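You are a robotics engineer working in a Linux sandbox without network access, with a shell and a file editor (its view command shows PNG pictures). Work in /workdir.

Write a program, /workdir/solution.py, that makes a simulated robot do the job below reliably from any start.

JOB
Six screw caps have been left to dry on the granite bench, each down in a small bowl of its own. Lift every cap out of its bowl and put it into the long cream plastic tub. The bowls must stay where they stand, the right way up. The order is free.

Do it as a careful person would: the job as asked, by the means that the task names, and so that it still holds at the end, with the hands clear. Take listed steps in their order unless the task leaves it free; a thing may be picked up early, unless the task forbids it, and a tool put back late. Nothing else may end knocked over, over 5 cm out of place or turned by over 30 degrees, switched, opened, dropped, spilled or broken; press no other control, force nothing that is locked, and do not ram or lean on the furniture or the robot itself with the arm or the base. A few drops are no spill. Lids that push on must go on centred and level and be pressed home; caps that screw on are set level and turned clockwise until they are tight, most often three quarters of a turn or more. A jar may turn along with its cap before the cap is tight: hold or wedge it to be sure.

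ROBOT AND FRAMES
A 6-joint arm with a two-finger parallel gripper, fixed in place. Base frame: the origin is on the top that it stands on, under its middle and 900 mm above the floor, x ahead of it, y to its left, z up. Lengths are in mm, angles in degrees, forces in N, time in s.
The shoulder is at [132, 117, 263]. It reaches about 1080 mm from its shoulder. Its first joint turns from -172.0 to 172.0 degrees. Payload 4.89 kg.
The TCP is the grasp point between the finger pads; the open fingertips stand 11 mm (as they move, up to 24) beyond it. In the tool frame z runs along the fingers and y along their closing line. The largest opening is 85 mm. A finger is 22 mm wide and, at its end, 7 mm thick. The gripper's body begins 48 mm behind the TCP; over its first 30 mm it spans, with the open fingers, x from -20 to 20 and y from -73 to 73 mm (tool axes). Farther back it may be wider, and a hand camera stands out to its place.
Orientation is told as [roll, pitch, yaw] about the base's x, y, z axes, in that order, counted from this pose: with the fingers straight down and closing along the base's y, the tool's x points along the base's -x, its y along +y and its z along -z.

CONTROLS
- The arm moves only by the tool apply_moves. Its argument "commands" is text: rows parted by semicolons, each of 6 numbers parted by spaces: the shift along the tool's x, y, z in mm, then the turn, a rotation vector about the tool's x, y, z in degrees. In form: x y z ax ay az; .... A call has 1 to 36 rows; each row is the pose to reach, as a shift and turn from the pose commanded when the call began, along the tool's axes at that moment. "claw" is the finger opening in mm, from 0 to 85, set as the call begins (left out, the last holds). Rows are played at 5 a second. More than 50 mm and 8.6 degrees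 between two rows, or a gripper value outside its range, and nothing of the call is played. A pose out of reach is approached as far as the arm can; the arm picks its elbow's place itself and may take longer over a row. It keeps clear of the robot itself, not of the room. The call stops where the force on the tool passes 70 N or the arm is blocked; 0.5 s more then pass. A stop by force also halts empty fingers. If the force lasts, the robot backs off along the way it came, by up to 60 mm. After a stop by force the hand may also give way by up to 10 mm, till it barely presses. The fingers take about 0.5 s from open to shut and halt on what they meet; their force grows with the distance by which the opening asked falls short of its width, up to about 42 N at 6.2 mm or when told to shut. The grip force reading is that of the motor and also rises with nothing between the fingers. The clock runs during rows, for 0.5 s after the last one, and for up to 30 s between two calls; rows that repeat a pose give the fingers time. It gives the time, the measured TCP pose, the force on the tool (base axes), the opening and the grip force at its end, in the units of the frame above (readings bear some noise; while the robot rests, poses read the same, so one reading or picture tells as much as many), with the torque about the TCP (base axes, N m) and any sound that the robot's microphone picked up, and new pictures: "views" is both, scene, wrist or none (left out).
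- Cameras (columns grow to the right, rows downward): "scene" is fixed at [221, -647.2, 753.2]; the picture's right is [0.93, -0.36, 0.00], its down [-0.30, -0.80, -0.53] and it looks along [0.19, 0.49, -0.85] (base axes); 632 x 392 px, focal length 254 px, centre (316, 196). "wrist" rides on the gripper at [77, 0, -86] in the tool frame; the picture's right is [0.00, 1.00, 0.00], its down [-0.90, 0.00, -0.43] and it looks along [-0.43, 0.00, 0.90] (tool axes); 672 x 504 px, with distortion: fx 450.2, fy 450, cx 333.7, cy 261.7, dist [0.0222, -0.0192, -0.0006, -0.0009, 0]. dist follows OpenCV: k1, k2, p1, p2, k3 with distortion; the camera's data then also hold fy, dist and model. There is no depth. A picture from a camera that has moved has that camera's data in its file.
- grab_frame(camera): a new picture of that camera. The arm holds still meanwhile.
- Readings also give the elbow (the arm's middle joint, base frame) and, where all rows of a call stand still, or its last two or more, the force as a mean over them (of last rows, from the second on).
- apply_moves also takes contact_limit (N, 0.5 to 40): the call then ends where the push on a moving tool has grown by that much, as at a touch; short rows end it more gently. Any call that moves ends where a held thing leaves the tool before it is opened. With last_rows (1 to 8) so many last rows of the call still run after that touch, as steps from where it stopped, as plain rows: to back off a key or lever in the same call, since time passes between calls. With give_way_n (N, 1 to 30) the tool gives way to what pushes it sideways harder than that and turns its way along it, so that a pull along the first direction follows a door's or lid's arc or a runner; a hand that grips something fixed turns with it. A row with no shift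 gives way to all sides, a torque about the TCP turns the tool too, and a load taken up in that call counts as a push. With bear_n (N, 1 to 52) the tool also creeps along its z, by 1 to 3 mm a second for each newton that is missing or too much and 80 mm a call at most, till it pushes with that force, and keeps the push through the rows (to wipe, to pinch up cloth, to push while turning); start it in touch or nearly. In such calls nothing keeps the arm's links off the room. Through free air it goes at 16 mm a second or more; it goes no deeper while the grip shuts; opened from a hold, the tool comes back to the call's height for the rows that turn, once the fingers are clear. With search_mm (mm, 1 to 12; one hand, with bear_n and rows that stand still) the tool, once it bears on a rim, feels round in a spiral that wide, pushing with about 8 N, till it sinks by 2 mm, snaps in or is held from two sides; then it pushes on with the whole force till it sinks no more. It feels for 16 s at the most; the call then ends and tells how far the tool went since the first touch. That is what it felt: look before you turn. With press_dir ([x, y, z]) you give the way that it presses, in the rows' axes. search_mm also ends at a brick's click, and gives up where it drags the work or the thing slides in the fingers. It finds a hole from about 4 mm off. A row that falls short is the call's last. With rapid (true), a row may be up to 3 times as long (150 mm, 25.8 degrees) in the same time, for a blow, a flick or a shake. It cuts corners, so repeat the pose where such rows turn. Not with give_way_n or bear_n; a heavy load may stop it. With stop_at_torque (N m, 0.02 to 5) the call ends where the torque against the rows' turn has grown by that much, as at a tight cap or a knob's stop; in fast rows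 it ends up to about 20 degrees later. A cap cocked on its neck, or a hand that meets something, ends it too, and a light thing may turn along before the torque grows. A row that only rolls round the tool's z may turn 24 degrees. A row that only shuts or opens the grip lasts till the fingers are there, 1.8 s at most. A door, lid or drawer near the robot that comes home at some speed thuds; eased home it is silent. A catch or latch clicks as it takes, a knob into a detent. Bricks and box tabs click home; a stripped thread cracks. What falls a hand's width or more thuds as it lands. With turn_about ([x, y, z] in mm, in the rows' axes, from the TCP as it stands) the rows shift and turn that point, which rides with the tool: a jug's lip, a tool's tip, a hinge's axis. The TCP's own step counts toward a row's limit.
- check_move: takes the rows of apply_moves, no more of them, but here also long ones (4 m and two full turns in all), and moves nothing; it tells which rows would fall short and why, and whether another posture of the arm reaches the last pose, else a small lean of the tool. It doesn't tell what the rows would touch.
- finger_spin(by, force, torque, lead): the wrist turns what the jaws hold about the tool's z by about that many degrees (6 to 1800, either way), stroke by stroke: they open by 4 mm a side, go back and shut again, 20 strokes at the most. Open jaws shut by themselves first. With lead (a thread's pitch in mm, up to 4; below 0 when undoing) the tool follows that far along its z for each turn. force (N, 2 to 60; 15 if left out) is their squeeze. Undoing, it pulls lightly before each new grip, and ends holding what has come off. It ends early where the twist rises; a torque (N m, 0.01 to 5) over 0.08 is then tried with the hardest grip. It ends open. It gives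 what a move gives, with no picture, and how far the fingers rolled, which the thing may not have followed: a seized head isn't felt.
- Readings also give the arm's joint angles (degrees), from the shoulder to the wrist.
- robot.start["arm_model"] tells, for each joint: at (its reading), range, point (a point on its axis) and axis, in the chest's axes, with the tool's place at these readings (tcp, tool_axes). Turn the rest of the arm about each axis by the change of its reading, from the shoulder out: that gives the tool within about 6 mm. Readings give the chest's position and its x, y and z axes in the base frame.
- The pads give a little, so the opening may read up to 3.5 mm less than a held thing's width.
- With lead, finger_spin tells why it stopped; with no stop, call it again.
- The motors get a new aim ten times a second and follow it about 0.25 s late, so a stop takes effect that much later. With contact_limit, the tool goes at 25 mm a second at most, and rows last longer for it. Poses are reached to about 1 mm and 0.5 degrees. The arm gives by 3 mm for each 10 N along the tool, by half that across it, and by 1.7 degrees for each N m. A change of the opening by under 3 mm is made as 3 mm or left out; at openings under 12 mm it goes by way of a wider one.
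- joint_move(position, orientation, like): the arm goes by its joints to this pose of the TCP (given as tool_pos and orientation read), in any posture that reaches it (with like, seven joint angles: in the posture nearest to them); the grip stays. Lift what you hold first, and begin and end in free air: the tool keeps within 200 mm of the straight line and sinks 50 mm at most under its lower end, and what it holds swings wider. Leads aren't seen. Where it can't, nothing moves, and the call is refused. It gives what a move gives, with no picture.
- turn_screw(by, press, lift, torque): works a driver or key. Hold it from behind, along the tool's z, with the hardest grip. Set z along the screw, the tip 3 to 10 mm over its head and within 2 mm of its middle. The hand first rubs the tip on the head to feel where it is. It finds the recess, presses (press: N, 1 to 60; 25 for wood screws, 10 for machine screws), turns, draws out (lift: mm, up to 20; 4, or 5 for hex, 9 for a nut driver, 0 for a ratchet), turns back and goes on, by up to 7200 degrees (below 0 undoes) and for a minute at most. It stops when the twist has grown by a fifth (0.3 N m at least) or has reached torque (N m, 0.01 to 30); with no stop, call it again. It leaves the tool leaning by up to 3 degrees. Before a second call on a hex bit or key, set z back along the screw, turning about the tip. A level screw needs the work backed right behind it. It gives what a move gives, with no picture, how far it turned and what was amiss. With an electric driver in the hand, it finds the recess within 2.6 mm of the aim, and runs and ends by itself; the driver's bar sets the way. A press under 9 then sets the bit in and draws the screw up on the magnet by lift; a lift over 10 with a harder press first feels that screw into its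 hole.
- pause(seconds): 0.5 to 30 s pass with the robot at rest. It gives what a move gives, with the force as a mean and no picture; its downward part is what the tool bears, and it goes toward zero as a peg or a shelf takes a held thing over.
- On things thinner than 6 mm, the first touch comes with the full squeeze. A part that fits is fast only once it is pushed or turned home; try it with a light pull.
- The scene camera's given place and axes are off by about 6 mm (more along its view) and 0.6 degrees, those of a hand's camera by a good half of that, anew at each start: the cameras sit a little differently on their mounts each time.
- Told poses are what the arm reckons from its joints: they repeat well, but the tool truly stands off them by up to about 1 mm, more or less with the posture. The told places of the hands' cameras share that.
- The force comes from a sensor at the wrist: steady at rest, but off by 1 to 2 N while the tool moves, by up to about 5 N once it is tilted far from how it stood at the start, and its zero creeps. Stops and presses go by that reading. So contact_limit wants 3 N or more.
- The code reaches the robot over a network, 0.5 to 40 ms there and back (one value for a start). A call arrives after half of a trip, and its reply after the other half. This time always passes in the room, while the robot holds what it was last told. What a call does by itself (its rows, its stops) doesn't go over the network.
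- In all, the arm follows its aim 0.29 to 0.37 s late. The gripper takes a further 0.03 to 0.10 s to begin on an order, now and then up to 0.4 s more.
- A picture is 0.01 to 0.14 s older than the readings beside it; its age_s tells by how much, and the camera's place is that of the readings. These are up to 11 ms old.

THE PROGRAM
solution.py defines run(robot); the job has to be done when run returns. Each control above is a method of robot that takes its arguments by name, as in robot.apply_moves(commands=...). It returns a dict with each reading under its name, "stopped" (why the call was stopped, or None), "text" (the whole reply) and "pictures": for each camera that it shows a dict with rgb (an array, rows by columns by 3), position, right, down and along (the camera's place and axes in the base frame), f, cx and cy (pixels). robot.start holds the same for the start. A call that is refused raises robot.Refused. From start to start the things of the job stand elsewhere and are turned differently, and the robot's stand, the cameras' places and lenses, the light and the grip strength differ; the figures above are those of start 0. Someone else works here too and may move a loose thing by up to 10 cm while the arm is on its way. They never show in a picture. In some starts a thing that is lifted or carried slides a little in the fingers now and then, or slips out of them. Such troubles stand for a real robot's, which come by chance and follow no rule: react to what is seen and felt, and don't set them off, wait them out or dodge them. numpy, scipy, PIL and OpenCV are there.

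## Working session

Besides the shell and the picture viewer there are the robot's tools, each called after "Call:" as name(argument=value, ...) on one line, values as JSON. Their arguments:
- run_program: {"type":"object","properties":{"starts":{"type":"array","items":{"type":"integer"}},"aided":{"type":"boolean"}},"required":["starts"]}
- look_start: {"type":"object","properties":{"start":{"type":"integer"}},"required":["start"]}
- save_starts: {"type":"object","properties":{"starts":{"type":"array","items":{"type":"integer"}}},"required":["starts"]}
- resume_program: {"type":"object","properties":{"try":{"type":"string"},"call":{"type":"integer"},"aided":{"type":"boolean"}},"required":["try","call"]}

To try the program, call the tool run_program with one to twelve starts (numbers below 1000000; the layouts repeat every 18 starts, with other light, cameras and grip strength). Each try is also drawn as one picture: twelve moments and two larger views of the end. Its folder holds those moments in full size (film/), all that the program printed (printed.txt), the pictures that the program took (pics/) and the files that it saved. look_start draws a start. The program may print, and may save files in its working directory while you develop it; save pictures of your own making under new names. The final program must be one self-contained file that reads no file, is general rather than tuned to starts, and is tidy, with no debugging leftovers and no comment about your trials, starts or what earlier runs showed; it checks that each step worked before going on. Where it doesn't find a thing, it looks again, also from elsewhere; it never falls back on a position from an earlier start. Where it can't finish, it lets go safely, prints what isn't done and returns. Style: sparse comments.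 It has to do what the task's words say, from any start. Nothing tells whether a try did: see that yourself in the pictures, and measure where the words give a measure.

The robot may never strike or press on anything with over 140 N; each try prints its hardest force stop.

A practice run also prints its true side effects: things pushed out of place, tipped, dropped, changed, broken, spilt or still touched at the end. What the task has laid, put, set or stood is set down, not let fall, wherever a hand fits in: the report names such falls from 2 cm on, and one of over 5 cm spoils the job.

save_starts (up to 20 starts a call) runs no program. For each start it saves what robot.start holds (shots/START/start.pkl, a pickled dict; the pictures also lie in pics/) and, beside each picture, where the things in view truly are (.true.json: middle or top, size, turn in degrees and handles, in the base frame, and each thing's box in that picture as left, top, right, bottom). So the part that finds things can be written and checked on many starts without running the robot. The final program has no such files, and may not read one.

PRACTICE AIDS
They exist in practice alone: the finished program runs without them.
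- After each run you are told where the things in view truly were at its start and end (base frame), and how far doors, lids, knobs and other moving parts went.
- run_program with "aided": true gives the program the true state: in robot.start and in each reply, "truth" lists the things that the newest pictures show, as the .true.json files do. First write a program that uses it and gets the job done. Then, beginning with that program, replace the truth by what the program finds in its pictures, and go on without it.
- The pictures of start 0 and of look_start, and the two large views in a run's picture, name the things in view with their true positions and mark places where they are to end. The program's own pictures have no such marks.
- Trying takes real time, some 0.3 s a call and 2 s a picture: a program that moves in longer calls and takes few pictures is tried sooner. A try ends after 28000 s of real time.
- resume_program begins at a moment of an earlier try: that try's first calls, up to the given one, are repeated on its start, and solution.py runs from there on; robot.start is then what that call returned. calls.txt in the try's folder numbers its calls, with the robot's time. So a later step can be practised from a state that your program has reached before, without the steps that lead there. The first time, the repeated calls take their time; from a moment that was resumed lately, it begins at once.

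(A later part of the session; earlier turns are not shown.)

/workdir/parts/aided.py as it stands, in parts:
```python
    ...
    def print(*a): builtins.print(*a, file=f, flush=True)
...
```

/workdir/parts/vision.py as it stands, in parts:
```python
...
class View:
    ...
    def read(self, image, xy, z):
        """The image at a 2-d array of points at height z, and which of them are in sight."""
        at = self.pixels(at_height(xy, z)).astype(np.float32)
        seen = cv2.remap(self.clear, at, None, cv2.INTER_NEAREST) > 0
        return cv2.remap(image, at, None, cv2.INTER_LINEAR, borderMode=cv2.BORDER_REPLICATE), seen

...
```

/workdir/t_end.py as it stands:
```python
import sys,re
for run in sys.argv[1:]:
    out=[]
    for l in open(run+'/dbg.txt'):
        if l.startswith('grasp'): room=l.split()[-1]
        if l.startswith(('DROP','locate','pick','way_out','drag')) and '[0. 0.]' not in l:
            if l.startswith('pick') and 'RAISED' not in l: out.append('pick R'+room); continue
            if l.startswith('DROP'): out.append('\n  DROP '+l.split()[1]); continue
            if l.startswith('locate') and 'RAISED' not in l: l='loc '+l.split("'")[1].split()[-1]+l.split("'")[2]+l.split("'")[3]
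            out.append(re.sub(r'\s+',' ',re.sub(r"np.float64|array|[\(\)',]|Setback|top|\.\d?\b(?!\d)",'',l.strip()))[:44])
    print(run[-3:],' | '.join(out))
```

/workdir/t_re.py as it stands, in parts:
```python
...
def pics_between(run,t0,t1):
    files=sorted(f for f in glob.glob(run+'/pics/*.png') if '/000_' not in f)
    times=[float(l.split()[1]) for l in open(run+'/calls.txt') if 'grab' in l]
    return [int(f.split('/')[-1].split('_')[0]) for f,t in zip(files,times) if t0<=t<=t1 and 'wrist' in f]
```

```bash
cd /workdir && python3 t_end.py runs/015_* runs/016_*
```

```text
313 pick R5.0 | 
  DROP r18 | loc s0.96 [ 355. -493 17] tilt 6 | pick R3.2 | pick R5.0 | 
  DROP r18 | pick R12.4 | pick R3.8 | 
  DROP r18 | loc s0.78 [ 323 -452 19] tilt 81 | way_out [-9. 6.] | pick R-0.3 | pick R1.9 | 
  DROP r29 | pick R0.7 | pick R1.9 | 
  DROP r29 | loc s0.97 [ 349 -424 30] tilt 76 | way_out [0. 6.] | pick R-0.2 | pick R4.0 | 
  DROP r18 | pick R2.9
305 pick R5.0 | pick R5.0 | pick R1.9 | 
  DROP r29 | loc s0.88 [ 362. -416 31] tilt 77 | way_out [0. 6.] | pick R0.4 | pick R1.9 | 
  DROP r29 | loc s0.88 [ 351 -416 12] tilt 4 | drag_clear [ 9. 18.] | loc s0.97 [ 360 -399. 11] tilt 2 | pick R1.4 | pick R3.8 | pick R4.0 | 
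  DROP r18 | loc s0.64 [ 223 -339 12] tilt 4 | way_out [18. 15.] | pick R3.6
308 pick R5.0 | pick R5.0 | 
  DROP r18 | pick R14.4 | pick R1.8 | 
  DROP r29 | drag_clear [-9. 3.] | loc s1.00 [592 -23 9] tilt 2 | pick R-0.3 | pick R1.9 | 
  DROP r29 | pick R-1.7 | pick R3.9 | 
  DROP r18 | pick R20.0 | pick R3.9
310 pick R1.9 | 
  DROP r29 | loc s0.81 [ 353 -378 11] tilt 5 | drag_clear [ 9. -18.] | loc s1.00 [ 362 -394 10] tilt 5 | pick R-0.4 | pick R5.0 | 
  DROP r18 | loc s0.94 [ 396 -569 9] tilt 2 | way_out [ 0. -3.] | pick R7.9 | pick R1.9 | 
  DROP r29 | drag_clear [-9. -3.] | loc s1.00 [ 369 -397 9] tilt 3 | pick R-1.8 | pick R5.0 | pick R3.8 | pick R4.1 | 
  DROP r18 | drag_clear [-3. 15.] | loc s1.00 [ 365. -401 10] tilt 1 | pick R1.9
312 pick R1.9 | 
  DROP r29 | loc s0.81 [ 375 -423 30] tilt 82 | way_out [-3. 6.] | pick RAISED the arm sped: fell short | loc s0.76 [ 366 -302 44] tilt 27 | pick R9.6 | pick R5.0 | loc s1.00 [ 363 -309 36] tilt 26 | pick RAISED the fingers met something above  | loc s0.90 [ 366 -307. 33] tilt 6 | pick RAISED the fingers met something above  | pick R3.9 | pick R4.1 | pick R1.9 | 
  DROP r29 | pick R-0.6 | locate RAISED a stray cap could not be made  | locate RAISED a stray cap could not be made  | locate RAISED a stray cap could not be made  | locate RAISED a stray cap could not be made  | locate RAISED a stray cap could not be made  | locate RAISED a stray cap could not be made  | locate RAISED a stray cap could not be made  | locate RAISED a stray cap could not be made 
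315 pick R5.0 | pick R5.0 | pick R1.9 | 
  DROP r29 | loc s0.94 [ 386 -400 30] tilt 70 | pick RAISED the fingers met something above  | loc s0.96 [ 386 -400 30] tilt 70 | pick RAISED the fingers met something above  | pick R3.9 | pick R1.9 | 
  DROP r29 | loc s0.75 [ 346 -419 9] tilt 2 | way_out [-3. 3.] | pick R0.8 | pick R4.1 | 
  DROP r18 | loc s0.81 [ 373 -382 18] tilt 23 | pick RAISED the fingers met something above  | loc s0.82 [ 373 -382 19] tilt 22 | pick RAISED "the fingers didnt close on the  | loc s0.79 [ 370 -383 18] tilt 22 | pick RAISED "the fingers didnt close on the  | loc s0.86 [ 368 -386 18] tilt 23 | way_out [ 0. -6.] | pick R-0.8 | loc s0.97 [ 383 -382 9] tilt 2 | drag_clear [-18. -15.] | loc s1.00 [ 374. -392 9] tilt 1 | pick R-0.1
316 pick R5.0 | pick R5.0 | 
  DROP r18 | loc s0.90 [ 551 -520 8] tilt 2 | pick R20.0 | pick R1.9 | 
  DROP r29 | pick R-1.0 | pick R1.9 | 
  DROP r29 | loc s0.71 [ 376 -414 9] tilt 0 | drag_clear [ 18. -18.] | loc s0.99 [ 391 -429 9. ] tilt 2 | pick R-0.1 | pick R3.8 | pick R4.1 | 
  DROP r18 | pick R1.9
```

```bash
cd /workdir && awk '/^DROP/{n++} n==1' runs/016_start312/dbg.txt | grep -A14 "^locate" | head -17 | sed 's/np.float64//g;s/array//g' | cut -c1-200; python3 - <<'E'
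import cv2,glob,json,numpy as np
exec(open('/workdir/t_re.py').read())
run='runs/016_start312'
L=[l for l in open(run+'/dbg.txt') if l.startswith('play') and 'fell short' in l][0]; t=float(L.split()[1][1:])
ns=pics_between(run,t-35,t+35); print(t,ns)
ims=[cv2.resize(cv2.imread(f'{run}/pics/{n:03d}_wrist.png'),(400,300)) for n in ns[-6:]]
cv2.imwrite('v/x.png',np.vstack([np.hstack(ims[:3]),np.hstack(ims[3:6])]))
E
```

```text
locate ('r29 [ 375.7 -423.8] top60.2 s0.81', ([ 375.7, -423.8,   30.4]), 'tilt 82')
drag_clear [0. 0.]
grasp Grasp(xy=([ 368.7, -424. ]), yaw=(1.673748465777031), width=(36.047449764838774), opening=(46.047449764838774), room=(-1.8476219843931112)) turn 55 aside 7 room -1.8
play t103 [368.4, -424.4, 119.9] [-0.2, -0.1, 1.6] F[0.4, 0.0, -0.1] w46.1 {'claw': (46.047449764838774)}  
play t105 [368.4, -424.0, 88.4] [-0.2, -0.1, 1.6] F[0.5, 0.0, 0.3] w46.1 {'contact_limit': 4}  
play t112 [368.3, -424.2, 53.3] [-0.2, -0.1, 1.6] F[0.3, 0.0, 0.2] w46.1 {'contact_limit': 4}  
play t114 [368.9, -423.9, 48.2] [0.1, 0.1, 1.6] F[-1.0, -1.3, 1.8] w46.1 {'contact_limit': 4}  
play t120 [369.1, -425.5, 52.8] [-1.4, -0.1, 1.6] F[-0.2, -0.6, 9.1] w22.4 {'claw': 7.5} fell short 
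way_out [-3.  6.]
play t121 [366.6, -420.2, 53.5] [-0.1, -0.4, 1.8] F[2.1, -4.4, 8.7] w22.4 {}  
play t124 [365.9, -419.7, 125.6] [1.7, -0.1, 1.6] F[-0.1, -0.5, -2.8] w15.7 {} fell short 
pick RAISED Setback('the arm stopped: fell short')
play t125 [365.9, -419.6, 155.9] [0.0, 0.0, 1.6] F[0.2, 0.2, -2.7] w15.7 {}  
play t128 [358.7, -297.3, 154.5] [0.0, -0.2, -44.8] F[0.0, -0.2, -2.8] w15.7 {}  
play t130 [359.2, -297.6, 130.7] [-0.1, -0.3, -44.8] F[0.2, -0.1, -1.3] w15.7 {'contact_limit': 4} stopped in row 8: the force on the tool changed by as much as was asked; the commanded pose now lies 
--
locate ('r29 [ 366.6 -302.2] top64.2 s0.76', ([ 366.6, -302.2,   44.1]), 'tilt 27')
120.0 [49, 51, 55, 74, 76, 79, 81]
```

```bash
cd /workdir && ls && wc -l parts/*.py && cat build.sh && cat parts/head.py parts/arm.py
```

```text
build.sh
dev.py
lib_dev.py
parts
parts_bak1
pics
runs
shots
solution.py
start0
t_a.py
t_bowl.py
t_cal.py
t_caps.py
t_caps2.py
t_common.py
t_dl.py
t_drop.py
t_end.py
t_grasp.py
t_mask.py
t_miss.py
t_mont.py
t_plan.py
t_pose.py
t_re.py
t_scene.py
t_scene2.py
t_stat.py
t_tub.py
t_tub2.py
t_tub3.py
t_x.py
t_y.py
v
   79 parts/aided.py
   95 parts/arm.py
   39 parts/drops.py
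  173 parts/head.py
  404 parts/job.py
  133 parts/plan.py
   21 parts/slips.py
   43 parts/stray.py
   32 parts/trace.py
  214 parts/vision.py
  184 parts/vision_old.py
 1417 total
#!/bin/sh
cd /workdir && cat parts/head.py parts/vision.py parts/stray.py parts/arm.py parts/plan.py parts/job.py "$@" > solution.py && python3 -c "import ast;ast.parse(open('solution.py').read())" && wc -l solution.py
"""Lift six screw caps out of their bowls and set them down in the long cream tub."""
from dataclasses import dataclass, replace

import cv2
import numpy as np
from scipy.optimize import least_squares, linear_sum_assignment
from scipy.spatial.transform import Rotation

# Sizes in mm; the bench top is z = 0.
CAP_COUNTS = {29.0: 2, 18.0: 4}
CAP_HEIGHT, CAP_TOP_SHARE = 15.5, 0.983
BOWL_RADII, BOWL_FLOOR, BOWL_RIM, BOWL_SHAPE = (55.0, 60.0), 7.0, 50.0, 0.87
TUB_HALF = np.array([100.0, 60.0])
TUB_CORNER, TUB_WALL, TUB_RIM, TUB_FLOOR = 21.0, 2.5, 60.0, 4.0
STAND_HALF = np.array([150.0, 215.0])
CAMERA = np.array([77.0, 0.0, -86.0])
REACH = 1200.0
AIM_Z, LOOK_Z, CARRY_Z, CLEAR_Z, TUB_VIEW_Z, SURVEY_Z, OVERVIEW_Z = 90.0, 120.0, 130.0, 155.0, 220.0, 300.0, 520.0
UP, DOWN = np.array([0.0, 0.0, 1.0]), np.diag([-1.0, 1.0, -1.0])


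def wrap(angle):
    return (angle + 180.0) % 360.0 - 180.0


def heading(yaw):
    return np.stack([np.cos(np.radians(yaw)), np.sin(np.radians(yaw))], -1)


def ring(count):
    return heading(np.arange(count) * 360.0 / count)


def plane_grid(centre, half, step):
    ticks = np.arange(-(half // step), half // step + 1) * float(step)
    return np.stack(np.meshgrid(ticks, ticks), -1) + centre


def turned(xy, yaw):
    c, s = np.cos(np.radians(yaw)), np.sin(np.radians(yaw))
    return np.stack([c * xy[..., 0] - s * xy[..., 1], s * xy[..., 0] + c * xy[..., 1]], -1)


def at_height(xy, z):
    xy = np.asarray(xy, float)
    return np.concatenate([xy, np.broadcast_to(z, xy.shape[:-1])[..., None]], -1)


def norm(v):
    return np.linalg.norm(v, axis=-1)


def box_distance(xy, half, corner=0.0):
    """Signed distance to a rounded rectangle about the origin."""
    q = np.abs(xy) - half + corner
    return norm(np.maximum(q, 0)) + np.minimum(q.max(-1), 0) - corner


def tool_axes(yaw, pitch=0.0):
    angles = np.stack(np.broadcast_arrays(pitch, yaw), -1)
    return Rotation.from_euler("yz", angles, degrees=True).as_matrix() @ DOWN


def tip_length(opening):
    """How far the fingertips stand beyond the TCP; the finger links swing on an arc."""
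    return np.sqrt(57.1 ** 2 - (opening / 2 - 4.9) ** 2) - 32.0


def finger_size(back):
    """Half the width and the thickness of a finger, so far behind its tip."""
    return np.interp(back, [38, 46, 56, 64], [11, 14, 14, 20]), np.interp(back, [10, 19, 37.5, 46, 50], [7, 14.5, 14.5, 29, 31.5])


def hand_outline(opening):
    """Points on the outside of the fingers and the camera, in tool axes from between the tips."""
    back = np.array([0, 10, 19, 28, 34, 37.5, 39.5, 41.5, 43.5, 46, 50, 56, 64, 76])
    side, thick = finger_size(back)
    fingers = [np.stack([i * side, j * (thick + opening / 2), -back], -1) for i in (-1, 1) for j in (-1, 1)]
    camera = [[x, y, z - tip_length(opening)] for x, z in ((60, -88), (95, -74)) for y in (-22, 0, 22)]
    return np.vstack(fingers + [camera])


def hand_solids(opening, holding):
    """Corners of the convex parts that hide the room from the hand camera, in tool axes from between the tips."""
    out = opening / 2
    pad = [(x, y, z) for x in (-12, 12) for y, z in ((out, 0), (out + 8, 0), (out + 15, -18), (out + 15, -38), (out, -38))]
    link = [(x, y, z) for x in (-15, 18) for y, z in ((out + 2, -36), (out + 34, -42), (out + 34, -62), (out / 2, -62))]
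    solids = [np.array(part) * [1, side, 1] for part in (pad, link) for side in (-1, 1)]
    if holding:
        rim = (out + 3) * heading(np.arange(0, 360, 20))
        solids.append(np.vstack([at_height(rim, -10.0), at_height(rim, 11.0)]))
    return solids


@dataclass
class Tub:
    xy: np.ndarray
    yaw: float

    def local(self, xy):
        return turned(xy - self.xy, -self.yaw)

    def world(self, uv):
        return turned(uv, self.yaw) + self.xy

    def distance(self, xy):
        return box_distance(self.local(xy), TUB_HALF, TUB_CORNER)

    def rim(self):
        """Points round the rim and their outward normals."""
        core = TUB_HALF - TUB_CORNER
        outer = ring(160) * (TUB_HALF + 15)
        normals = outer - outer.clip(-core, core)
        normals /= norm(normals)[:, None]
        return self.world(outer.clip(-core, core) + TUB_CORNER * normals), turned(normals, self.yaw)

    def matches(self, other, slack):
        return norm(other.xy - self.xy) < slack and abs(other.yaw - self.yaw) < 2


@dataclass
class Bowl:
    xy: np.ndarray
    radius: float

    def wall(self):
        heights = np.linspace(0.1, 1, 16)
        spreads = np.interp(heights, [0.1, 0.35, 0.65, 1], [0.55, 0.72, 0.88, 1])
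        return np.vstack([at_height(self.xy + self.radius * s * ring(120), self.radius * BOWL_SHAPE * h) for h, s in zip(heights, spreads)])


@dataclass(eq=False)
class Cap:
    xy: np.ndarray
    radius: float
    top: float
    colour: np.ndarray
    score: float
    seen_radius: float
    axis: tuple = (0.0, 0.0, 1.0)
    stray: bool = False

    def extent(self, way):
        """Half the cap's size along a unit direction."""
        along = np.abs(way @ self.axis).clip(max=1)
        return self.radius * np.sqrt(1 - along ** 2) + CAP_HEIGHT / 2 * along

    @property
    def middle(self):
        return at_height(self.xy, self.top - self.extent(UP))

    @property
    def shoulder(self):
        """The height at which fingers coming from above begin to hold it."""
        return self.middle[2] + CAP_HEIGHT / 2 * abs(self.axis[2]) + 3 * norm(self.axis[:2])

    def unlikeness(self, other):
        """How much two caps differ in hue and, less so, in the strength of their colour."""
        mine, theirs = norm(self.colour[1:]) + 0.01, norm(other.colour[1:]) + 0.01
        return norm(self.colour[1:] / mine - other.colour[1:] / theirs) + 0.2 * abs(np.log(mine / theirs))

    def posed(self, middle, axis):
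        cap = replace(self, xy=middle[:2], axis=axis)
        cap.top = middle[2] + cap.extent(UP)
        return cap

    def rims(self, margin=0.0):
        circle = self.middle + (self.radius + margin) * ring(60) @ np.linalg.svd([self.axis])[2][1:]
        return np.vstack([circle + side * (CAP_HEIGHT / 2 + margin) * np.array(self.axis) for side in (-1, 1)])


class Setback(Exception):
    """A step didn't work out."""

class Arm:
    """Keeps the commanded pose, from which the rows of a move are counted."""

    def __init__(self, robot):
        self.robot = robot
        self.reply = robot.start
        self.pos, self.axes = self.measured()
        model = robot.start["arm_model"]
        point, axis = np.array(model["point"]), np.array(model["axis"])
        links = np.diff(point, axis=0)
        self.base = point[0] + robot.start["chest position"]
        self.offset = (point[5] - point[0]) @ axis[1]
        self.span = norm(links - np.outer(links @ axis[1], axis[1]))[2:4].sum()
        self.wrist = abs((point[6] - point[4]) @ axis[5])
        self.hand = (model["tcp"] - point[5]) @ axis[6]

    def measured(self):
        turn = Rotation.from_euler("xyz", self.reply["orientation"], degrees=True)
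        return np.array(self.reply["tool_pos"], float), turn.as_matrix() @ DOWN

    @property
    def width(self):
        return self.reply["gripper_width"]

    def bearing(self, xy):
        d = xy - self.base[:2]
        return np.degrees(np.arctan2(d[..., 1], d[..., 0]))

    def reaches(self, pos, yaw, pitch=0.0):
        along = tool_axes(yaw, pitch)[..., 2]
        wrist = pos - self.hand * along - self.base
        swing = np.degrees(np.arctan2(wrist[..., 1], wrist[..., 0])
                           - np.arcsin(np.minimum(self.offset / norm(wrist[..., :2]), 1)))
        across = at_height(heading(swing + 90), 0.0)
        outward = np.cross(along, across)
        forearm_end = wrist - self.offset * across - self.wrist * outward / norm(outward)[..., None]
        return (norm(forearm_end) < self.span - 6) & (np.abs(wrap(yaw - swing)) < 165)

    def play(self, poses, **options):
        """Run through (position, axes) poses; gives the reason for a stop, or None."""
        rows = [np.r_[self.axes.T @ (p - self.pos), Rotation.from_matrix(self.axes.T @ r).as_rotvec(degrees=True)]
                for p, r in poses]
        text = ";".join(" ".join(f"{v:.3f}" for v in row) for row in rows)
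        self.reply = self.robot.apply_moves(commands=text, **options)
        pos, axes = self.measured()
        self.pos, self.axes = poses[-1]
        miss, twist = pos - self.pos, Rotation.from_matrix(self.axes.T @ axes).as_rotvec()
        self.pos = self.pos + miss * (1.0 if self.reply["stopped"] or norm(miss) > 2 else 0.2)
        self.axes = self.axes @ Rotation.from_rotvec(twist * (1.0 if norm(twist) > 0.02 else 0.1)).as_matrix()
        return self.reply["stopped"] or ("fell short" if norm(miss) > 4 or norm(twist) > 0.05 else None)

    def path(self, pos, yaw, pitch, step):
        """Positions, yaws and pitches along a straight move, with the wrist turning the way its joint allows."""
        _, pitch0, yaw0 = Rotation.from_matrix(self.axes @ DOWN).as_euler("xyz", degrees=True)
        yaw, pitch = yaw0 if yaw is None else yaw, pitch0 if pitch is None else pitch
        middle0, middle1 = self.bearing(self.pos[:2]) - 10, self.bearing(pos[:2]) - 10
        turn = wrap(yaw - middle1) - wrap(yaw0 - middle0) + wrap(middle1 - middle0)
        count = int(np.ceil(max(norm(pos - self.pos) / step, np.hypot(turn, pitch - pitch0) / 7.5, 1)))
        shares = np.arange(1, count + 1) / count
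        if step > 10:
            shares = np.r_[0.3 / count, shares[:-1], 1 - 0.3 / count, 1, 1]
        return self.pos + shares[:, None] * (pos - self.pos), yaw0 + shares * turn, pitch0 + shares * (pitch - pitch0)

    def move(self, pos, yaw=None, pitch=None, step=35.0, **options):
        points, yaws, pitches = self.path(np.asarray(pos, float), yaw, pitch, step)
        poses = list(zip(points, tool_axes(yaws, pitches)))
        rows = 20 if np.ptp(yaws) > 150 else 36
        for i in range(0, len(poses), rows):
            stop = self.play(poses[i:i + rows], **options)
            if stop:
                return stop
        return None

    def travel(self, pos, yaw, pitch=0.0, **options):
        """A move through free air; where the way is out of reach, the hand turns nearer to the base."""
        if not self.reaches(*self.path(pos, yaw, pitch, 20.0))[3:].all():
            via = at_height(pos[:2], max(pos[2], self.pos[2]))
            while norm(via[:2]) > 600 and not self.reaches(via, self.bearing(via[:2])):
                via[:2] -= 10 * heading(self.bearing(via[:2]))
            stop = self.move(via, None, 0.0, **options) or self.move(via, yaw)
            if stop:
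                return stop
        return self.move(pos, yaw, pitch, **options)

    def rise(self, z, **options):
        return self.move(at_height(self.pos[:2], max(z, self.pos[2])), **options)

    def lower(self, z, step):
        """Go down to z, or till the hand touches something."""
        return self.move(at_height(self.pos[:2], z), step=step, contact_limit=4)

    def grip(self, opening):
        return self.play([(self.pos, self.axes)] * 3, claw=float(opening))
```

```bash
cd /workdir && cat parts/plan.py parts/job.py
```

```text
@dataclass
class Grasp:
    xy: np.ndarray
    yaw: float
    width: float
    opening: float
    room: float


def finger_room(points, tips, yaw, width, opening):
    """How far the points stay from upright fingers that close from an opening to a width."""
    x, y = np.abs(turned(points[:, :2] - tips[:2], -yaw)).T
    back = points[:, 2] - tips[2]
    side, thick = finger_size(back)
    return np.max([x - side, y - thick - opening / 2, width / 2 - 1 - y, -back], 0).min(initial=20)


def plan_grasp(arm, cap, points):
    """The grip from above that is square to the cap and leaves the hand most room."""
    options = []
    for turn in range(-90, 91, 5):
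        yaw = arm.bearing(cap.xy) + turn
        closing = at_height(heading(yaw + 90), 0.0)
        width, along = 2 * cap.extent(closing), min(abs(closing @ cap.axis), 1)
        to_stand = box_distance(cap.xy + (hand_outline(width) @ tool_axes(yaw).T)[:, :2], STAND_HALF).min()
        cost = np.interp(min(along, np.sqrt(1 - along ** 2)), [0.2, 0.4, 0.7], [0, 6, 40]) + 0.03 * abs(turn)
        cost += 100 * (not arm.reaches(at_height(cap.xy, LOOK_Z), yaw)) - 0.1 * min(to_stand, 60)
        for aside in (0, -4, 4, -7, 7):
            for slack in (10, 6) if width < 50 else (6,):
                xy = cap.xy + aside * heading(yaw)
                room = finger_room(points, at_height(xy, cap.shoulder - 6), yaw, width, width + slack)
                extra = np.interp(room, [-20, 0, 3, 8], [90, 6, 2, 0]) + 0.5 * abs(aside) - 0.5 * slack
                options.append((cost + extra, Grasp(xy, yaw, width, width + slack, room)))
    return min(options, key=lambda option: option[0])[1]


def way_out(cap, points):
    """The shortest level shift that leaves nothing above the cap."""
    ways, shifts = ring(24), plane_grid(0.0, 24, 3).reshape(-1, 2)
    above = points[points[:, 2] > cap.middle[2] + 8, :2] - cap.xy
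    room = [((above - shift) @ ways.T - cap.extent(at_height(ways, 0.0))).max(1).min(initial=1.5) for shift in shifts]
    return shifts[np.argmin(norm(shifts) - 8 * np.array(room))]


def grip_height(radius):
    """How far above a cap's lower edge the fingertips hold it."""
    return 8.5 if radius > 20 else 7.0


class Spots:
    """The ways in which the hand can set a cap of one size down in the tub."""

    def __init__(self, arm, tub, radius):
        self.radius = radius
        uv = np.stack(np.meshgrid(np.arange(-76, 77, 4.0), np.arange(-32, 33, 4.0)), -1).reshape(-1, 2)
        wall = -box_distance(uv, TUB_HALF - 7, TUB_CORNER - 5) - radius
        uv, wall = uv[wall >= 0], wall[wall >= 0]
        xy = tub.world(uv)
        outline = hand_outline(2 * radius + 5)
        options = []
        for closing in range(0, 180, 15):
            best = np.tile([np.inf, 0, 0, 0], (len(uv), 1))
            for yaw in (tub.yaw + closing - 90, tub.yaw + closing + 90):
                off_line = wrap(yaw - arm.bearing(tub.xy))
                for lean in (0, 5, 10, 15, 20, 27, 35):
                    pitch = -lean if abs(off_line) < 90 else lean
                    axes = tool_axes(yaw, pitch)
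                    tips = at_height(xy, TUB_FLOOR + grip_height(radius))
                    tcp = tips - tip_length(2 * radius) * axes[:, 2]
                    tilt_cost = lean * (0.1 + radius / 80)
                    able = arm.reaches(tcp, yaw, pitch) & arm.reaches(tcp + [0, 0, 100], yaw, pitch) & (best[:, 0] > tilt_cost)
                    if pitch < -10 or not able.any():
                        continue
                    points = tips[able, None] + outline @ axes.T
                    room = -tub.distance(points[..., :2]) - TUB_WALL - 0.07 * (TUB_RIM - points[..., 2]).clip(0)
                    below = (TUB_RIM + 1 - points[..., 2]).clip(0)
                    lift = (below * (room < 2)).max(1)
                    roomy = (below * (room < 5)).max(1)
                    cost = 2 * lift + 0.3 * roomy + tilt_cost + 0.01 * abs(off_line)
                    found = np.column_stack([cost, lift, np.full_like(cost, yaw), np.full_like(cost, pitch)])
                    best[able] = np.where((cost < best[able, 0])[:, None], found, best[able])
            best[:, 0] += 0.3 * (4 - wall).clip(0) ** 2
            options.append(np.column_stack([best, uv, np.full(len(uv), closing)]))
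        options = np.vstack(options)
        options = options[(options[:, 0] < options[:, 0].min() + 40) & (options[:, 1] < 35)]
        self.cost, self.lift, self.yaw, self.pitch = options[:, :4].T
        self.uv, self.closing = options[:, 4:6], heading(options[:, 6])


def crowding(uv, closing, radius, other_uv, other_radius):
    """Cost of setting a cap down while another already lies in the tub."""
    du, dv = other_uv[..., 0] - uv[..., 0], other_uv[..., 1] - uv[..., 1]
    apart = np.hypot(du, dv)
    gap = apart - radius - other_radius
    along = (np.abs(du * closing[..., 0] + dv * closing[..., 1]) - radius - 9.5).clip(0)
    aside = (np.abs(dv * closing[..., 0] - du * closing[..., 1]) - 11).clip(0)
    finger_gap = np.hypot(along, aside) - other_radius
    beside = np.interp(gap, [-40, -3, 1, 3, 6], [120, 70, 8, 2, 0]) + np.interp(finger_gap, [-20, -2, 1, 3, 6], [28, 20, 6, 2, 0])
    stacked = 30 + apart if other_radius > 20 else np.inf
    return np.where(apart < other_radius - 12, np.minimum(beside, stacked), beside)


def plan_packing(spots, lying, radii, held=None):
    """Order and spots for the caps still to come, by coordinate descent from random layouts."""
    rng = np.random.default_rng(0)
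    fixed = {r: s.cost + sum(crowding(s.uv, s.closing, r, uv, other) for uv, other in lying) for r, s in spots.items()}
    best = (np.inf, None)
    for _ in range(25 * len(radii)):
        order = list(rng.permutation(radii))
        if held:
            order.insert(0, order.pop(order.index(held)))
        choice = [rng.integers(len(fixed[r])) for r in order]
        for _ in range(6):
            before = list(choice)
            for i in rng.permutation(len(order)):
                r, s = order[i], spots[order[i]]
                cost = fixed[r].copy()
                for j, (other, k) in enumerate(zip(order, choice)):
                    if j < i:
                        cost += crowding(s.uv, s.closing, r, spots[other].uv[k], other)
                    elif j > i:
                        cost += crowding(spots[other].uv[k], spots[other].closing[k], other, s.uv, r)
                choice[i] = int(cost.argmin())
            if choice == before:
                break
        plan = list(zip(order, choice))
        total = sum(fixed[r][k] + sum(crowding(spots[r].uv[k], spots[r].closing[k], r, spots[o].uv[m], o) for o, m in plan[:i])
                    for i, (r, k) in enumerate(plan))
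        if total < best[0]:
            best = (total, plan)
    return best[1]


def at_most_six(caps):
    return [cap for radius, count in CAP_COUNTS.items() for cap in [c for c in caps if c.radius == radius][:count]]


class Job:
    """What is known of the bench, and the steps of the work. Caps in the tub are kept in the tub's own axes."""

    def __init__(self, robot):
        self.robot, self.arm = robot, Arm(robot)
        self.mount = np.zeros(6)
        self.site = self.tub = self.held = self.held_offset = self.shut_to = None
        self.bowls, self.known, self.waiting, self.lying, self.missed, self.first_views = [], [], [], [], [], []

    def missing(self):
        return [r for r, count in CAP_COUNTS.items() for _ in range(count - sum(c.radius == r for c in self.lying))]

    def present(self):
        return self.waiting + [replace(cap, xy=self.tub.world(cap.xy), axis=UP) for cap in self.lying]

    def lost(self):
        """The caps seen at first that have no match among those waiting or in the tub."""
        present = self.present()
        costs = [a.unlikeness(b) + abs(a.radius - b.radius) for a in self.known for b in present]
        matched = linear_sum_assignment(np.reshape(costs, (len(self.known), len(present))))[0]
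        return [cap for i, cap in enumerate(self.known) if i not in matched]

    def outside(self, xy):
        """How far a place lies outside the ground that the bowls and the tub span."""
        hull = cv2.convexHull(np.float32([cap.xy for cap in self.known] + list(self.tub.rim()[0])))
        return max(-cv2.pointPolygonTest(hull, tuple(map(float, xy)), True), 0.0)

    def misses(self, cap):
        return sum(norm(cap.xy - xy) < 25 for xy in self.missed)

    def check(self, stop=None):
        if self.held and self.arm.width < self.shut_to + 3:
            self.held = None
            raise Setback("a cap slipped out of the fingers")
        if stop:
            raise Setback(f"the arm stopped: {stop}")

    def look(self):
        picture = self.robot.grab_frame(camera="wrist")["pictures"]["wrist"]
        (pos, axes), width = self.arm.measured(), self.arm.width
        hand = [pos + (solid + [0, 0, tip_length(width)]) @ axes.T for solid in hand_solids(width, self.held)]
        view = View(picture, self.mount, hand)
        if len(self.known) == len(self.waiting) == len(self.missing()) == 6 and not self.missed:
            self.first_views.append(view)
        return view

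    def look_at(self, xy, z, turn=0.0, ahead=22.0):
        """Aim the hand camera at xy from height z, leaning the hand where the place is far away."""
        arm, outward = self.arm, self.arm.bearing(xy)
        yaw = outward + turn
        for lean in range(0, 1 if turn else 26, 5):
            eye = tool_axes(yaw, -lean) @ CAMERA
            pos = at_height(xy - eye[:2] - heading(yaw) * (z + eye[2] - TUB_RIM) * np.tan(np.radians(ahead + lean)), z)
            if arm.reaches(pos, yaw, -lean):
                break
        while not arm.reaches(pos, yaw, -lean) and norm(pos[:2]) > 500:
            pos[:2] -= 5 * heading(outward)
        self.check(arm.travel(pos, yaw, -lean, **({} if self.held else {"claw": 85.0})))
        return self.look()

    def overviews(self):
        """Wide views of the bench, from more and more places for as long as they are asked for."""
        yield View(self.robot.start["pictures"]["scene"])
        for bearing in (self.arm.bearing(self.arm.pos[:2]), 0, -35, 35, -70):
            self.check(self.arm.travel(at_height(self.arm.base[:2] + 500 * heading(bearing), OVERVIEW_Z), bearing))
            yield View(self.robot.grab_frame(camera="scene")["pictures"]["scene"])
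            yield self.look()

    def note_bowls(self, view, centre, half):
        for xy in find_bowls(view, centre, half):
            bowl, others = fit_bowl(view, xy), [old for old in self.bowls if norm(old.xy - xy) > 100]
            if bowl or len(others) == len(self.bowls):
                self.bowls = others + [bowl or Bowl(xy, max(BOWL_RADII))]

    def may_have_strayed(self, cap):
        """Whether a thing lies about the work and is not one of that colour that stood there from the start."""
        if not self.tub or cap.radius not in self.missing() or self.outside(cap.xy) > 110:
            return False
        before = [view.read(view.colours, plane_grid(cap.xy, 12, 3), 25.0) for view in self.first_views]
        return (any(norm(cap.xy - first.xy) < 105 for first in self.known) or
                all(np.mean(tinted(colours, cap.colour) & seen) < 0.25 for colours, seen in before))

    def flat_caps(self, view, centre, half):
        """The caps in sight that lie flat outside the tub, best first; the bowls in sight are noted on the way."""
        self.note_bowls(view, centre, half + 30)
        caps = []
        for cap in find_caps(view, centre, half, BOWL_FLOOR + CAP_HEIGHT):
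            in_bowl = any(norm(cap.xy - bowl.xy) < 25 for bowl in self.bowls)
            at_home = any(norm(cap.xy - first.xy) < 25 for first in self.known) if self.known else in_bowl
            cap = levelled(view, cap, BOWL_FLOOR * (in_bowl or at_home))
            if at_home and cap.score > 0.7 or cap.score > 0.8 and self.may_have_strayed(cap) and self.tub.distance(cap.xy) > 0:
                caps.append(cap)
        return caps

    def survey(self, xy, turn=0.0):
        """Look down on xy and note the waiting caps: flat ones by their shape, lost ones also by their colour."""
        view = self.look_at(xy, SURVEY_Z, turn)
        self.waiting = [cap for cap in self.waiting if not cap.stray]
        for cap in self.flat_caps(view, xy, 350):
            same = [old for old in self.waiting if norm(old.xy - cap.xy) < 25]
            if same and same[0].radius == cap.radius and same[0].unlikeness(cap) < 0.3:
                same[0].xy, same[0].top = cap.xy, cap.top
            elif not same and self.misses(cap) in (0, 2):
                self.waiting.append(cap)
        for cap in self.lost() if self.tub else []:
            patches = [patch for patch, _ in find_patches(view, cap, self.present())
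                       if self.misses(patch) < 4 and self.may_have_strayed(patch)]
            patches.sort(key=lambda patch: norm(patch.xy - xy) + 3 * self.outside(patch.xy) + 100 * self.misses(patch))
            self.waiting += patches[:1]

    def find_site(self):
        """Find the group of bowls and the caps in them."""
        for view in self.overviews():
            bowls = np.reshape(find_bowls(view, np.zeros(2), REACH), (-1, 2))
            groups = sorted((bowls[norm(bowls - bowl) < 220] for bowl in bowls), key=len)
            if not groups or len(groups[-1]) < 4:
                continue
            self.site = groups[-1].mean(0)
            self.check(self.arm.move(at_height(self.site, SURVEY_Z)))
            for turn in (0, 0, 60, -60):
                self.survey(self.site, turn)
                self.waiting = at_most_six(sorted(self.waiting, key=lambda cap: -cap.score))
                if self.waiting:
                    self.site = np.mean([cap.xy for cap in self.waiting], 0)
                if len(self.waiting) == 6:
                    break
            if self.waiting:
                self.known = list(self.waiting)
                return
        raise Setback("no bowls with caps were found")

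    def calibrate(self):
        """Find how the hand camera sits on its mount, by looking at the same caps from several sides."""
        for middle in sorted(self.waiting, key=lambda cap: norm(cap.xy - self.site)):
            views = [self.look_at(self.site, SURVEY_Z)]
            for turn, z in ((80, 110), (0, 200), (-80, 110)):
                self.check(self.arm.travel(at_height(middle.xy, z), self.arm.bearing(middle.xy) + turn))
                views.append(self.look())
            seen = [(view, cap) for view in views
                    for cap in find_caps(view, self.site, 250, BOWL_FLOOR + CAP_HEIGHT) if cap.score > 0.8]
            sightings = [[(view, cap) for view, cap in seen if norm(cap.xy - first.xy) < 20]
                         for source, first in seen if source is views[0]]
            if max(map(len, sightings), default=0) >= len(views):
                mount, miss = fit_mount(sightings)
                if miss < 4:
                    self.mount = mount
                    return
        raise Setback("the views of the caps don't agree")

    def see_tub(self, xy):
        """Measure the tub that stands near xy, and what lies in it; tells whether it was there."""
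        for z in (TUB_VIEW_Z, SURVEY_Z, TUB_VIEW_Z):
            view = self.look_at(xy, z, ahead=16 if self.held else 22)
            for guess, _ in find_tubs(view, xy, 170):
                tub, support, firm = fit_tub(view, guess)
                if support < 0.75:
                    continue
                if self.tub:
                    tub.yaw = self.tub.yaw + wrap(2 * (tub.yaw - self.tub.yaw)) / 2
                if firm and norm(tub.xy - xy) < 40 or self.tub and self.tub.matches(tub, 8):
                    self.tub = tub if firm else self.tub
                    self.count_lying(view)
                    return True
                xy = tub.xy
                break
        return False

    def find_tub(self):
        if self.tub and self.see_tub(self.tub.xy):
            return
        for view in self.overviews():
            guesses = [(score - norm(tub.xy - self.site) / 5000, tub.xy) for tub, score in find_tubs(view, np.zeros(2), REACH)]
            for score, xy in sorted(guesses, key=lambda guess: -guess[0]):
                if score > 0.35 and xy[0] > STAND_HALF[0] and self.see_tub(xy):
                    return
        raise Setback("the tub was not found")

    def count_lying(self, view):
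        """Bring the list of caps in the tub up to date. One that isn't seen is kept unless its place is plainly empty."""
        tub = self.tub
        seen = [levelled(view, cap, TUB_FLOOR) for cap in find_caps(view, tub.xy, 120, TUB_FLOOR + CAP_HEIGHT) if cap.score > 0.6]
        seen = [replace(cap, xy=tub.local(cap.xy)) for cap in seen if tub.distance(cap.xy) < -10]
        apart = np.reshape([min(norm(old.xy - new.xy) + 100 * (old.radius != new.radius) + abs(old.top - new.top), 45)
                            for old in self.lying for new in seen], (len(self.lying), len(seen)))
        matched = [i for i, j in zip(*linear_sum_assignment(apart)) if apart[i, j] < 45]
        for i, old in enumerate(self.lying):
            xy = tub.world(old.xy)
            colours, shown = view.read(view.colours, xy + 0.5 * old.radius * ring(12)[None], old.top)
            over_rim = xy + (view.origin[:2] - xy) * (TUB_RIM - old.top) / (view.origin[2] - old.top)
            bare = np.median(norm(colours[..., 1:])) < 0.22 and np.median(colours[..., 0]) > -0.3
            empty = bare and shown.all() and tub.distance(over_rim) < -5
            if i not in matched and not empty:
                seen.append(old)
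        self.lying = at_most_six(seen)

    def search(self):
        """Look for caps outside the tub: in the bowls, and all about while some are missing."""
        self.survey(self.site)
        for turn in (0, 90, -90):
            for share in (0.5, 0.0, 1.0):
                if not self.waiting and self.missing():
                    self.survey(self.site + share * (self.tub.xy - self.site), turn)

    def plan(self, held=None, barred=()):
        """The size of the cap that goes in next, the spots for that size and the index of the best."""
        radii = self.missing()
        radii += [held] if held and held not in radii else []
        spots = {r: Spots(self.arm, self.tub, r) for r in set(radii)}
        for uv in barred:
            spots[held].cost += 100 * (norm(spots[held].uv - uv) < 15)
        radius, index = plan_packing(spots, [(cap.xy, cap.radius) for cap in self.lying], radii, held)[0]
        return radius, spots[radius], index

    def next_cap(self):
        radius = self.plan()[0] if self.missing() else None
        return min(self.waiting, key=lambda c: (self.misses(c) > 1, c in self.known, c.radius != radius, norm(c.xy - self.tub.xy)))

    def obstacles(self, cap):
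        """Points on the bowls, the tub and the other caps about a cap."""
        points = np.vstack([at_height(self.tub.rim()[0], z) for z in np.linspace(10, TUB_RIM, 6)] +
                           [bowl.wall() for bowl in self.bowls] + [other.rims() for other in self.waiting])
        return points[norm(points[:, :2] - cap.xy) < 100]

    def aim_at(self, cap):
        """Bring the open hand over a cap that lies flat, till a look from close by finds it under the fingers."""
        z = LOOK_Z
        for _ in range(6):
            grasp = plan_grasp(self.arm, cap, self.obstacles(cap))
            self.check(self.arm.travel(at_height(cap.xy, z), grasp.yaw, claw=grasp.opening))
            near = [c for c in self.flat_caps(self.look(), cap.xy, 120) if c.radius == cap.radius and c.score > 0.8]
            if not near:
                break
            before, cap = cap, min(near, key=lambda c: norm(c.xy - cap.xy))
            shift = norm(cap.xy - before.xy)
            self.waiting = [other for other in self.waiting if norm(other.xy - cap.xy) > 15 or other.radius != cap.radius]
            if z == AIM_Z and shift < 4:
                return cap
            z = AIM_Z if shift < 25 else LOOK_Z
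        raise Setback("a cap was not where it had been seen")

    def locate(self, cap):
        """Measure from three sides how a stray cap lies."""
        sightings = []
        for turn in (0, -85, 85):
            view = self.look_at(cap.xy, CLEAR_Z, turn, ahead=17)
            self.note_bowls(view, cap.xy, 150)
            patches = sorted(find_patches(view, cap, self.present()), key=lambda patch: norm(patch[0].xy - cap.xy))
            if patches and norm(patches[0][0].xy - cap.xy) < 45:
                cap = patches[0][0]
                sightings.append((view, patches[0][1]))
        if len(sightings) > 1:
            cap = fit_pose(cap, sightings)
            if cap.score > 0.45:
                return cap
        raise Setback("a stray cap could not be made out")

    def drag_clear(self, cap):
        """Draw a cap that lies too far under the bowls' rims to a freer place with the shut fingers; gives the shift."""
        arm, points = self.arm, self.obstacles(cap)
        places = plane_grid(cap.xy, 33, 3).reshape(-1, 2)
        free = np.min([norm(places - bowl.xy) - bowl.radius for bowl in self.bowls] + [self.tub.distance(places)], 0)
        worth = free.clip(max=cap.radius + 20) - 0.2 * norm(places - cap.xy) - [max(self.outside(xy), 40) for xy in places]
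        shift = places[worth.argmax()] - cap.xy
        if cap.top > CAP_HEIGHT + 9 or norm(shift) < 7 or plan_grasp(arm, cap, points).room > 0:
            return np.zeros(2)
        start, low = cap.xy + (cap.radius - 17) * shift / norm(shift), CAP_HEIGHT / 2
        yaw = max(arm.bearing(start) + np.arange(-90, 91, 10),
                  key=lambda yaw: sum(finger_room(points, at_height(start + k * shift, low), yaw, 0, 0) for k in (0, 0, 1)))
        self.check(arm.travel(at_height(start, LOOK_Z), yaw, claw=0.0))
        touch = arm.lower(cap.top + tip_length(0) + 6, 5) or arm.lower(low + tip_length(0), 1)
        if arm.pos[2] - tip_length(0) > cap.top + 3:
            raise Setback("the fingers met something above the cap")
        arm.move(arm.pos + at_height(shift, 0.0), step=3, **({"bear_n": 5} if touch else {}))
        self.check(arm.rise(CLEAR_Z, step=20))
        return shift

    def pick(self, cap):
        arm = self.arm
        points = self.obstacles(cap)
        grasp = plan_grasp(arm, cap, points)
        self.check(arm.travel(at_height(grasp.xy, max(AIM_Z, cap.top + 45, cap.stray * LOOK_Z)), grasp.yaw, claw=grasp.opening))
        tips = tip_length(grasp.opening)
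        touch = (arm.lower(cap.top + tips + 6, 5) or
                 arm.lower(cap.shoulder - (10 if cap.stray else 8.5) + tip_length(grasp.width), 1))
        if touch:
            if arm.pos[2] - tips > cap.shoulder - 2:
                raise Setback("the fingers met something above the cap")
            arm.rise(arm.pos[2] + 0.5)
        narrowest = 2 * cap.radius if grasp.width > 2 * cap.radius - 2 else CAP_HEIGHT
        self.shut_to = narrowest - 8
        arm.grip(self.shut_to)
        if not narrowest - 4 < arm.width < grasp.width + 4:
            arm.grip(grasp.opening)
            raise Setback("the fingers didn't close on the cap")
        self.held, self.held_offset = cap, (cap.middle - arm.pos) @ arm.axes
        shift = way_out(cap, points)
        if shift.any():
            self.check(arm.move(arm.pos + at_height(shift, 1.0), step=3))
        self.check(arm.rise(max(CARRY_Z, self.held_offset[2] + cap.radius + 80), step=20))

    def tub_stands_still(self):
        """Whether the rim is seen where it should be; None if too little of it is in sight."""
        tub, support, _ = fit_tub(self.look(), self.tub)
        return support > 0.7 and self.tub.matches(tub, 4) if support else None

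    def release(self):
        self.arm.grip(self.arm.width + 5.5)
        self.held = None
        self.arm.rise(self.arm.pos[2] + 100, step=20)

    def place(self):
        arm, cap = self.arm, self.held
        barred, measured = [], False
        for _ in range(5):
            _, spots, i = self.plan(cap.radius, barred)
            uv, yaw, pitch, lift = spots.uv[i], spots.yaw[i], spots.pitch[i], spots.lift[i]
            goal = at_height(self.tub.world(uv), TUB_FLOOR + cap.extent(UP)) - tool_axes(yaw, pitch) @ self.held_offset
            self.check(arm.travel(goal + [0, 0, 100], yaw, pitch))
            still = self.tub_stands_still()
            if still or measured and still is None:
                stack = max([c.top - TUB_FLOOR for c in self.lying if norm(c.xy - uv) < c.radius + cap.radius - 3], default=0)
                rest = goal[2] + max(lift, stack)
                if not arm.lower(rest + 10, 4):
                    arm.lower(goal[2] + (lift or -8), 1)
                self.check()
                if arm.pos[2] < rest + 12:
                    self.lying.append(replace(cap, xy=uv, top=TUB_FLOOR + stack + CAP_HEIGHT))
                    self.release()
                    return
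                barred.append(uv)
                self.check(arm.rise(CARRY_Z, step=20))
            self.find_tub()
            measured = True
        raise Setback("no place was found for a cap in the tub")

    def put_back(self):
        """Set the held cap down in the nearest empty bowl."""
        arm, cap = self.arm, self.held
        bowl = min(self.bowls, key=lambda b: (any(norm(b.xy - c.xy) < 40 for c in self.waiting), norm(b.xy - cap.xy)))
        yaw = arm.bearing(bowl.xy)
        goal = at_height(bowl.xy, BOWL_FLOOR + cap.extent(UP)) - tool_axes(yaw) @ self.held_offset
        arm.travel(at_height(goal[:2], CLEAR_Z), yaw)
        if not arm.lower(goal[2] + 10, 4):
            arm.lower(goal[2] - 10, 1)
        self.release()

    def move_cap(self):
        cap = self.next_cap()
        self.waiting.remove(cap)
        self.missed.append(cap.xy)
        cap = self.locate(cap) if cap.stray else self.aim_at(cap)
        if self.tub.distance(cap.xy) < -10 and cap.middle[2] < TUB_RIM - 10:
            self.lying.append(replace(cap, xy=self.tub.local(cap.xy)))
            return
        shift = self.drag_clear(cap)
        self.pick(self.locate(replace(cap, xy=cap.xy + shift / 2)) if shift.any() else cap)
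        self.missed.pop()
        self.place()
        self.find_tub()

    def draw_back(self):
        self.arm.rise(CLEAR_Z, step=20)
        if self.held:
            self.put_back()

    def work(self):
        self.find_site()
        self.calibrate()
        self.survey(self.site)
        self.find_tub()
        trouble = None
        for _ in range(20):
            try:
                if trouble is not None:
                    self.draw_back()
                    self.find_tub()
                    self.survey(trouble)
                    trouble = None
                if not self.waiting:
                    self.search()
                if not self.waiting:
                    return
                self.move_cap()
            except (Setback, self.robot.Refused) as reason:
                print(f"Looking again: {reason}.")
                trouble = self.arm.pos[:2] if trouble is None else trouble
        raise Setback("too many attempts failed")


def run(robot):
    job = Job(robot)
    try:
        job.work()
    except (Setback, robot.Refused) as reason:
        print(f"Giving up: {reason}.")
        job.draw_back()
    left = max(len(job.missing()), len(job.waiting))
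    print(f"Not done: {left} of the six caps are not in the tub." if left else "All six caps are in the tub.")
```

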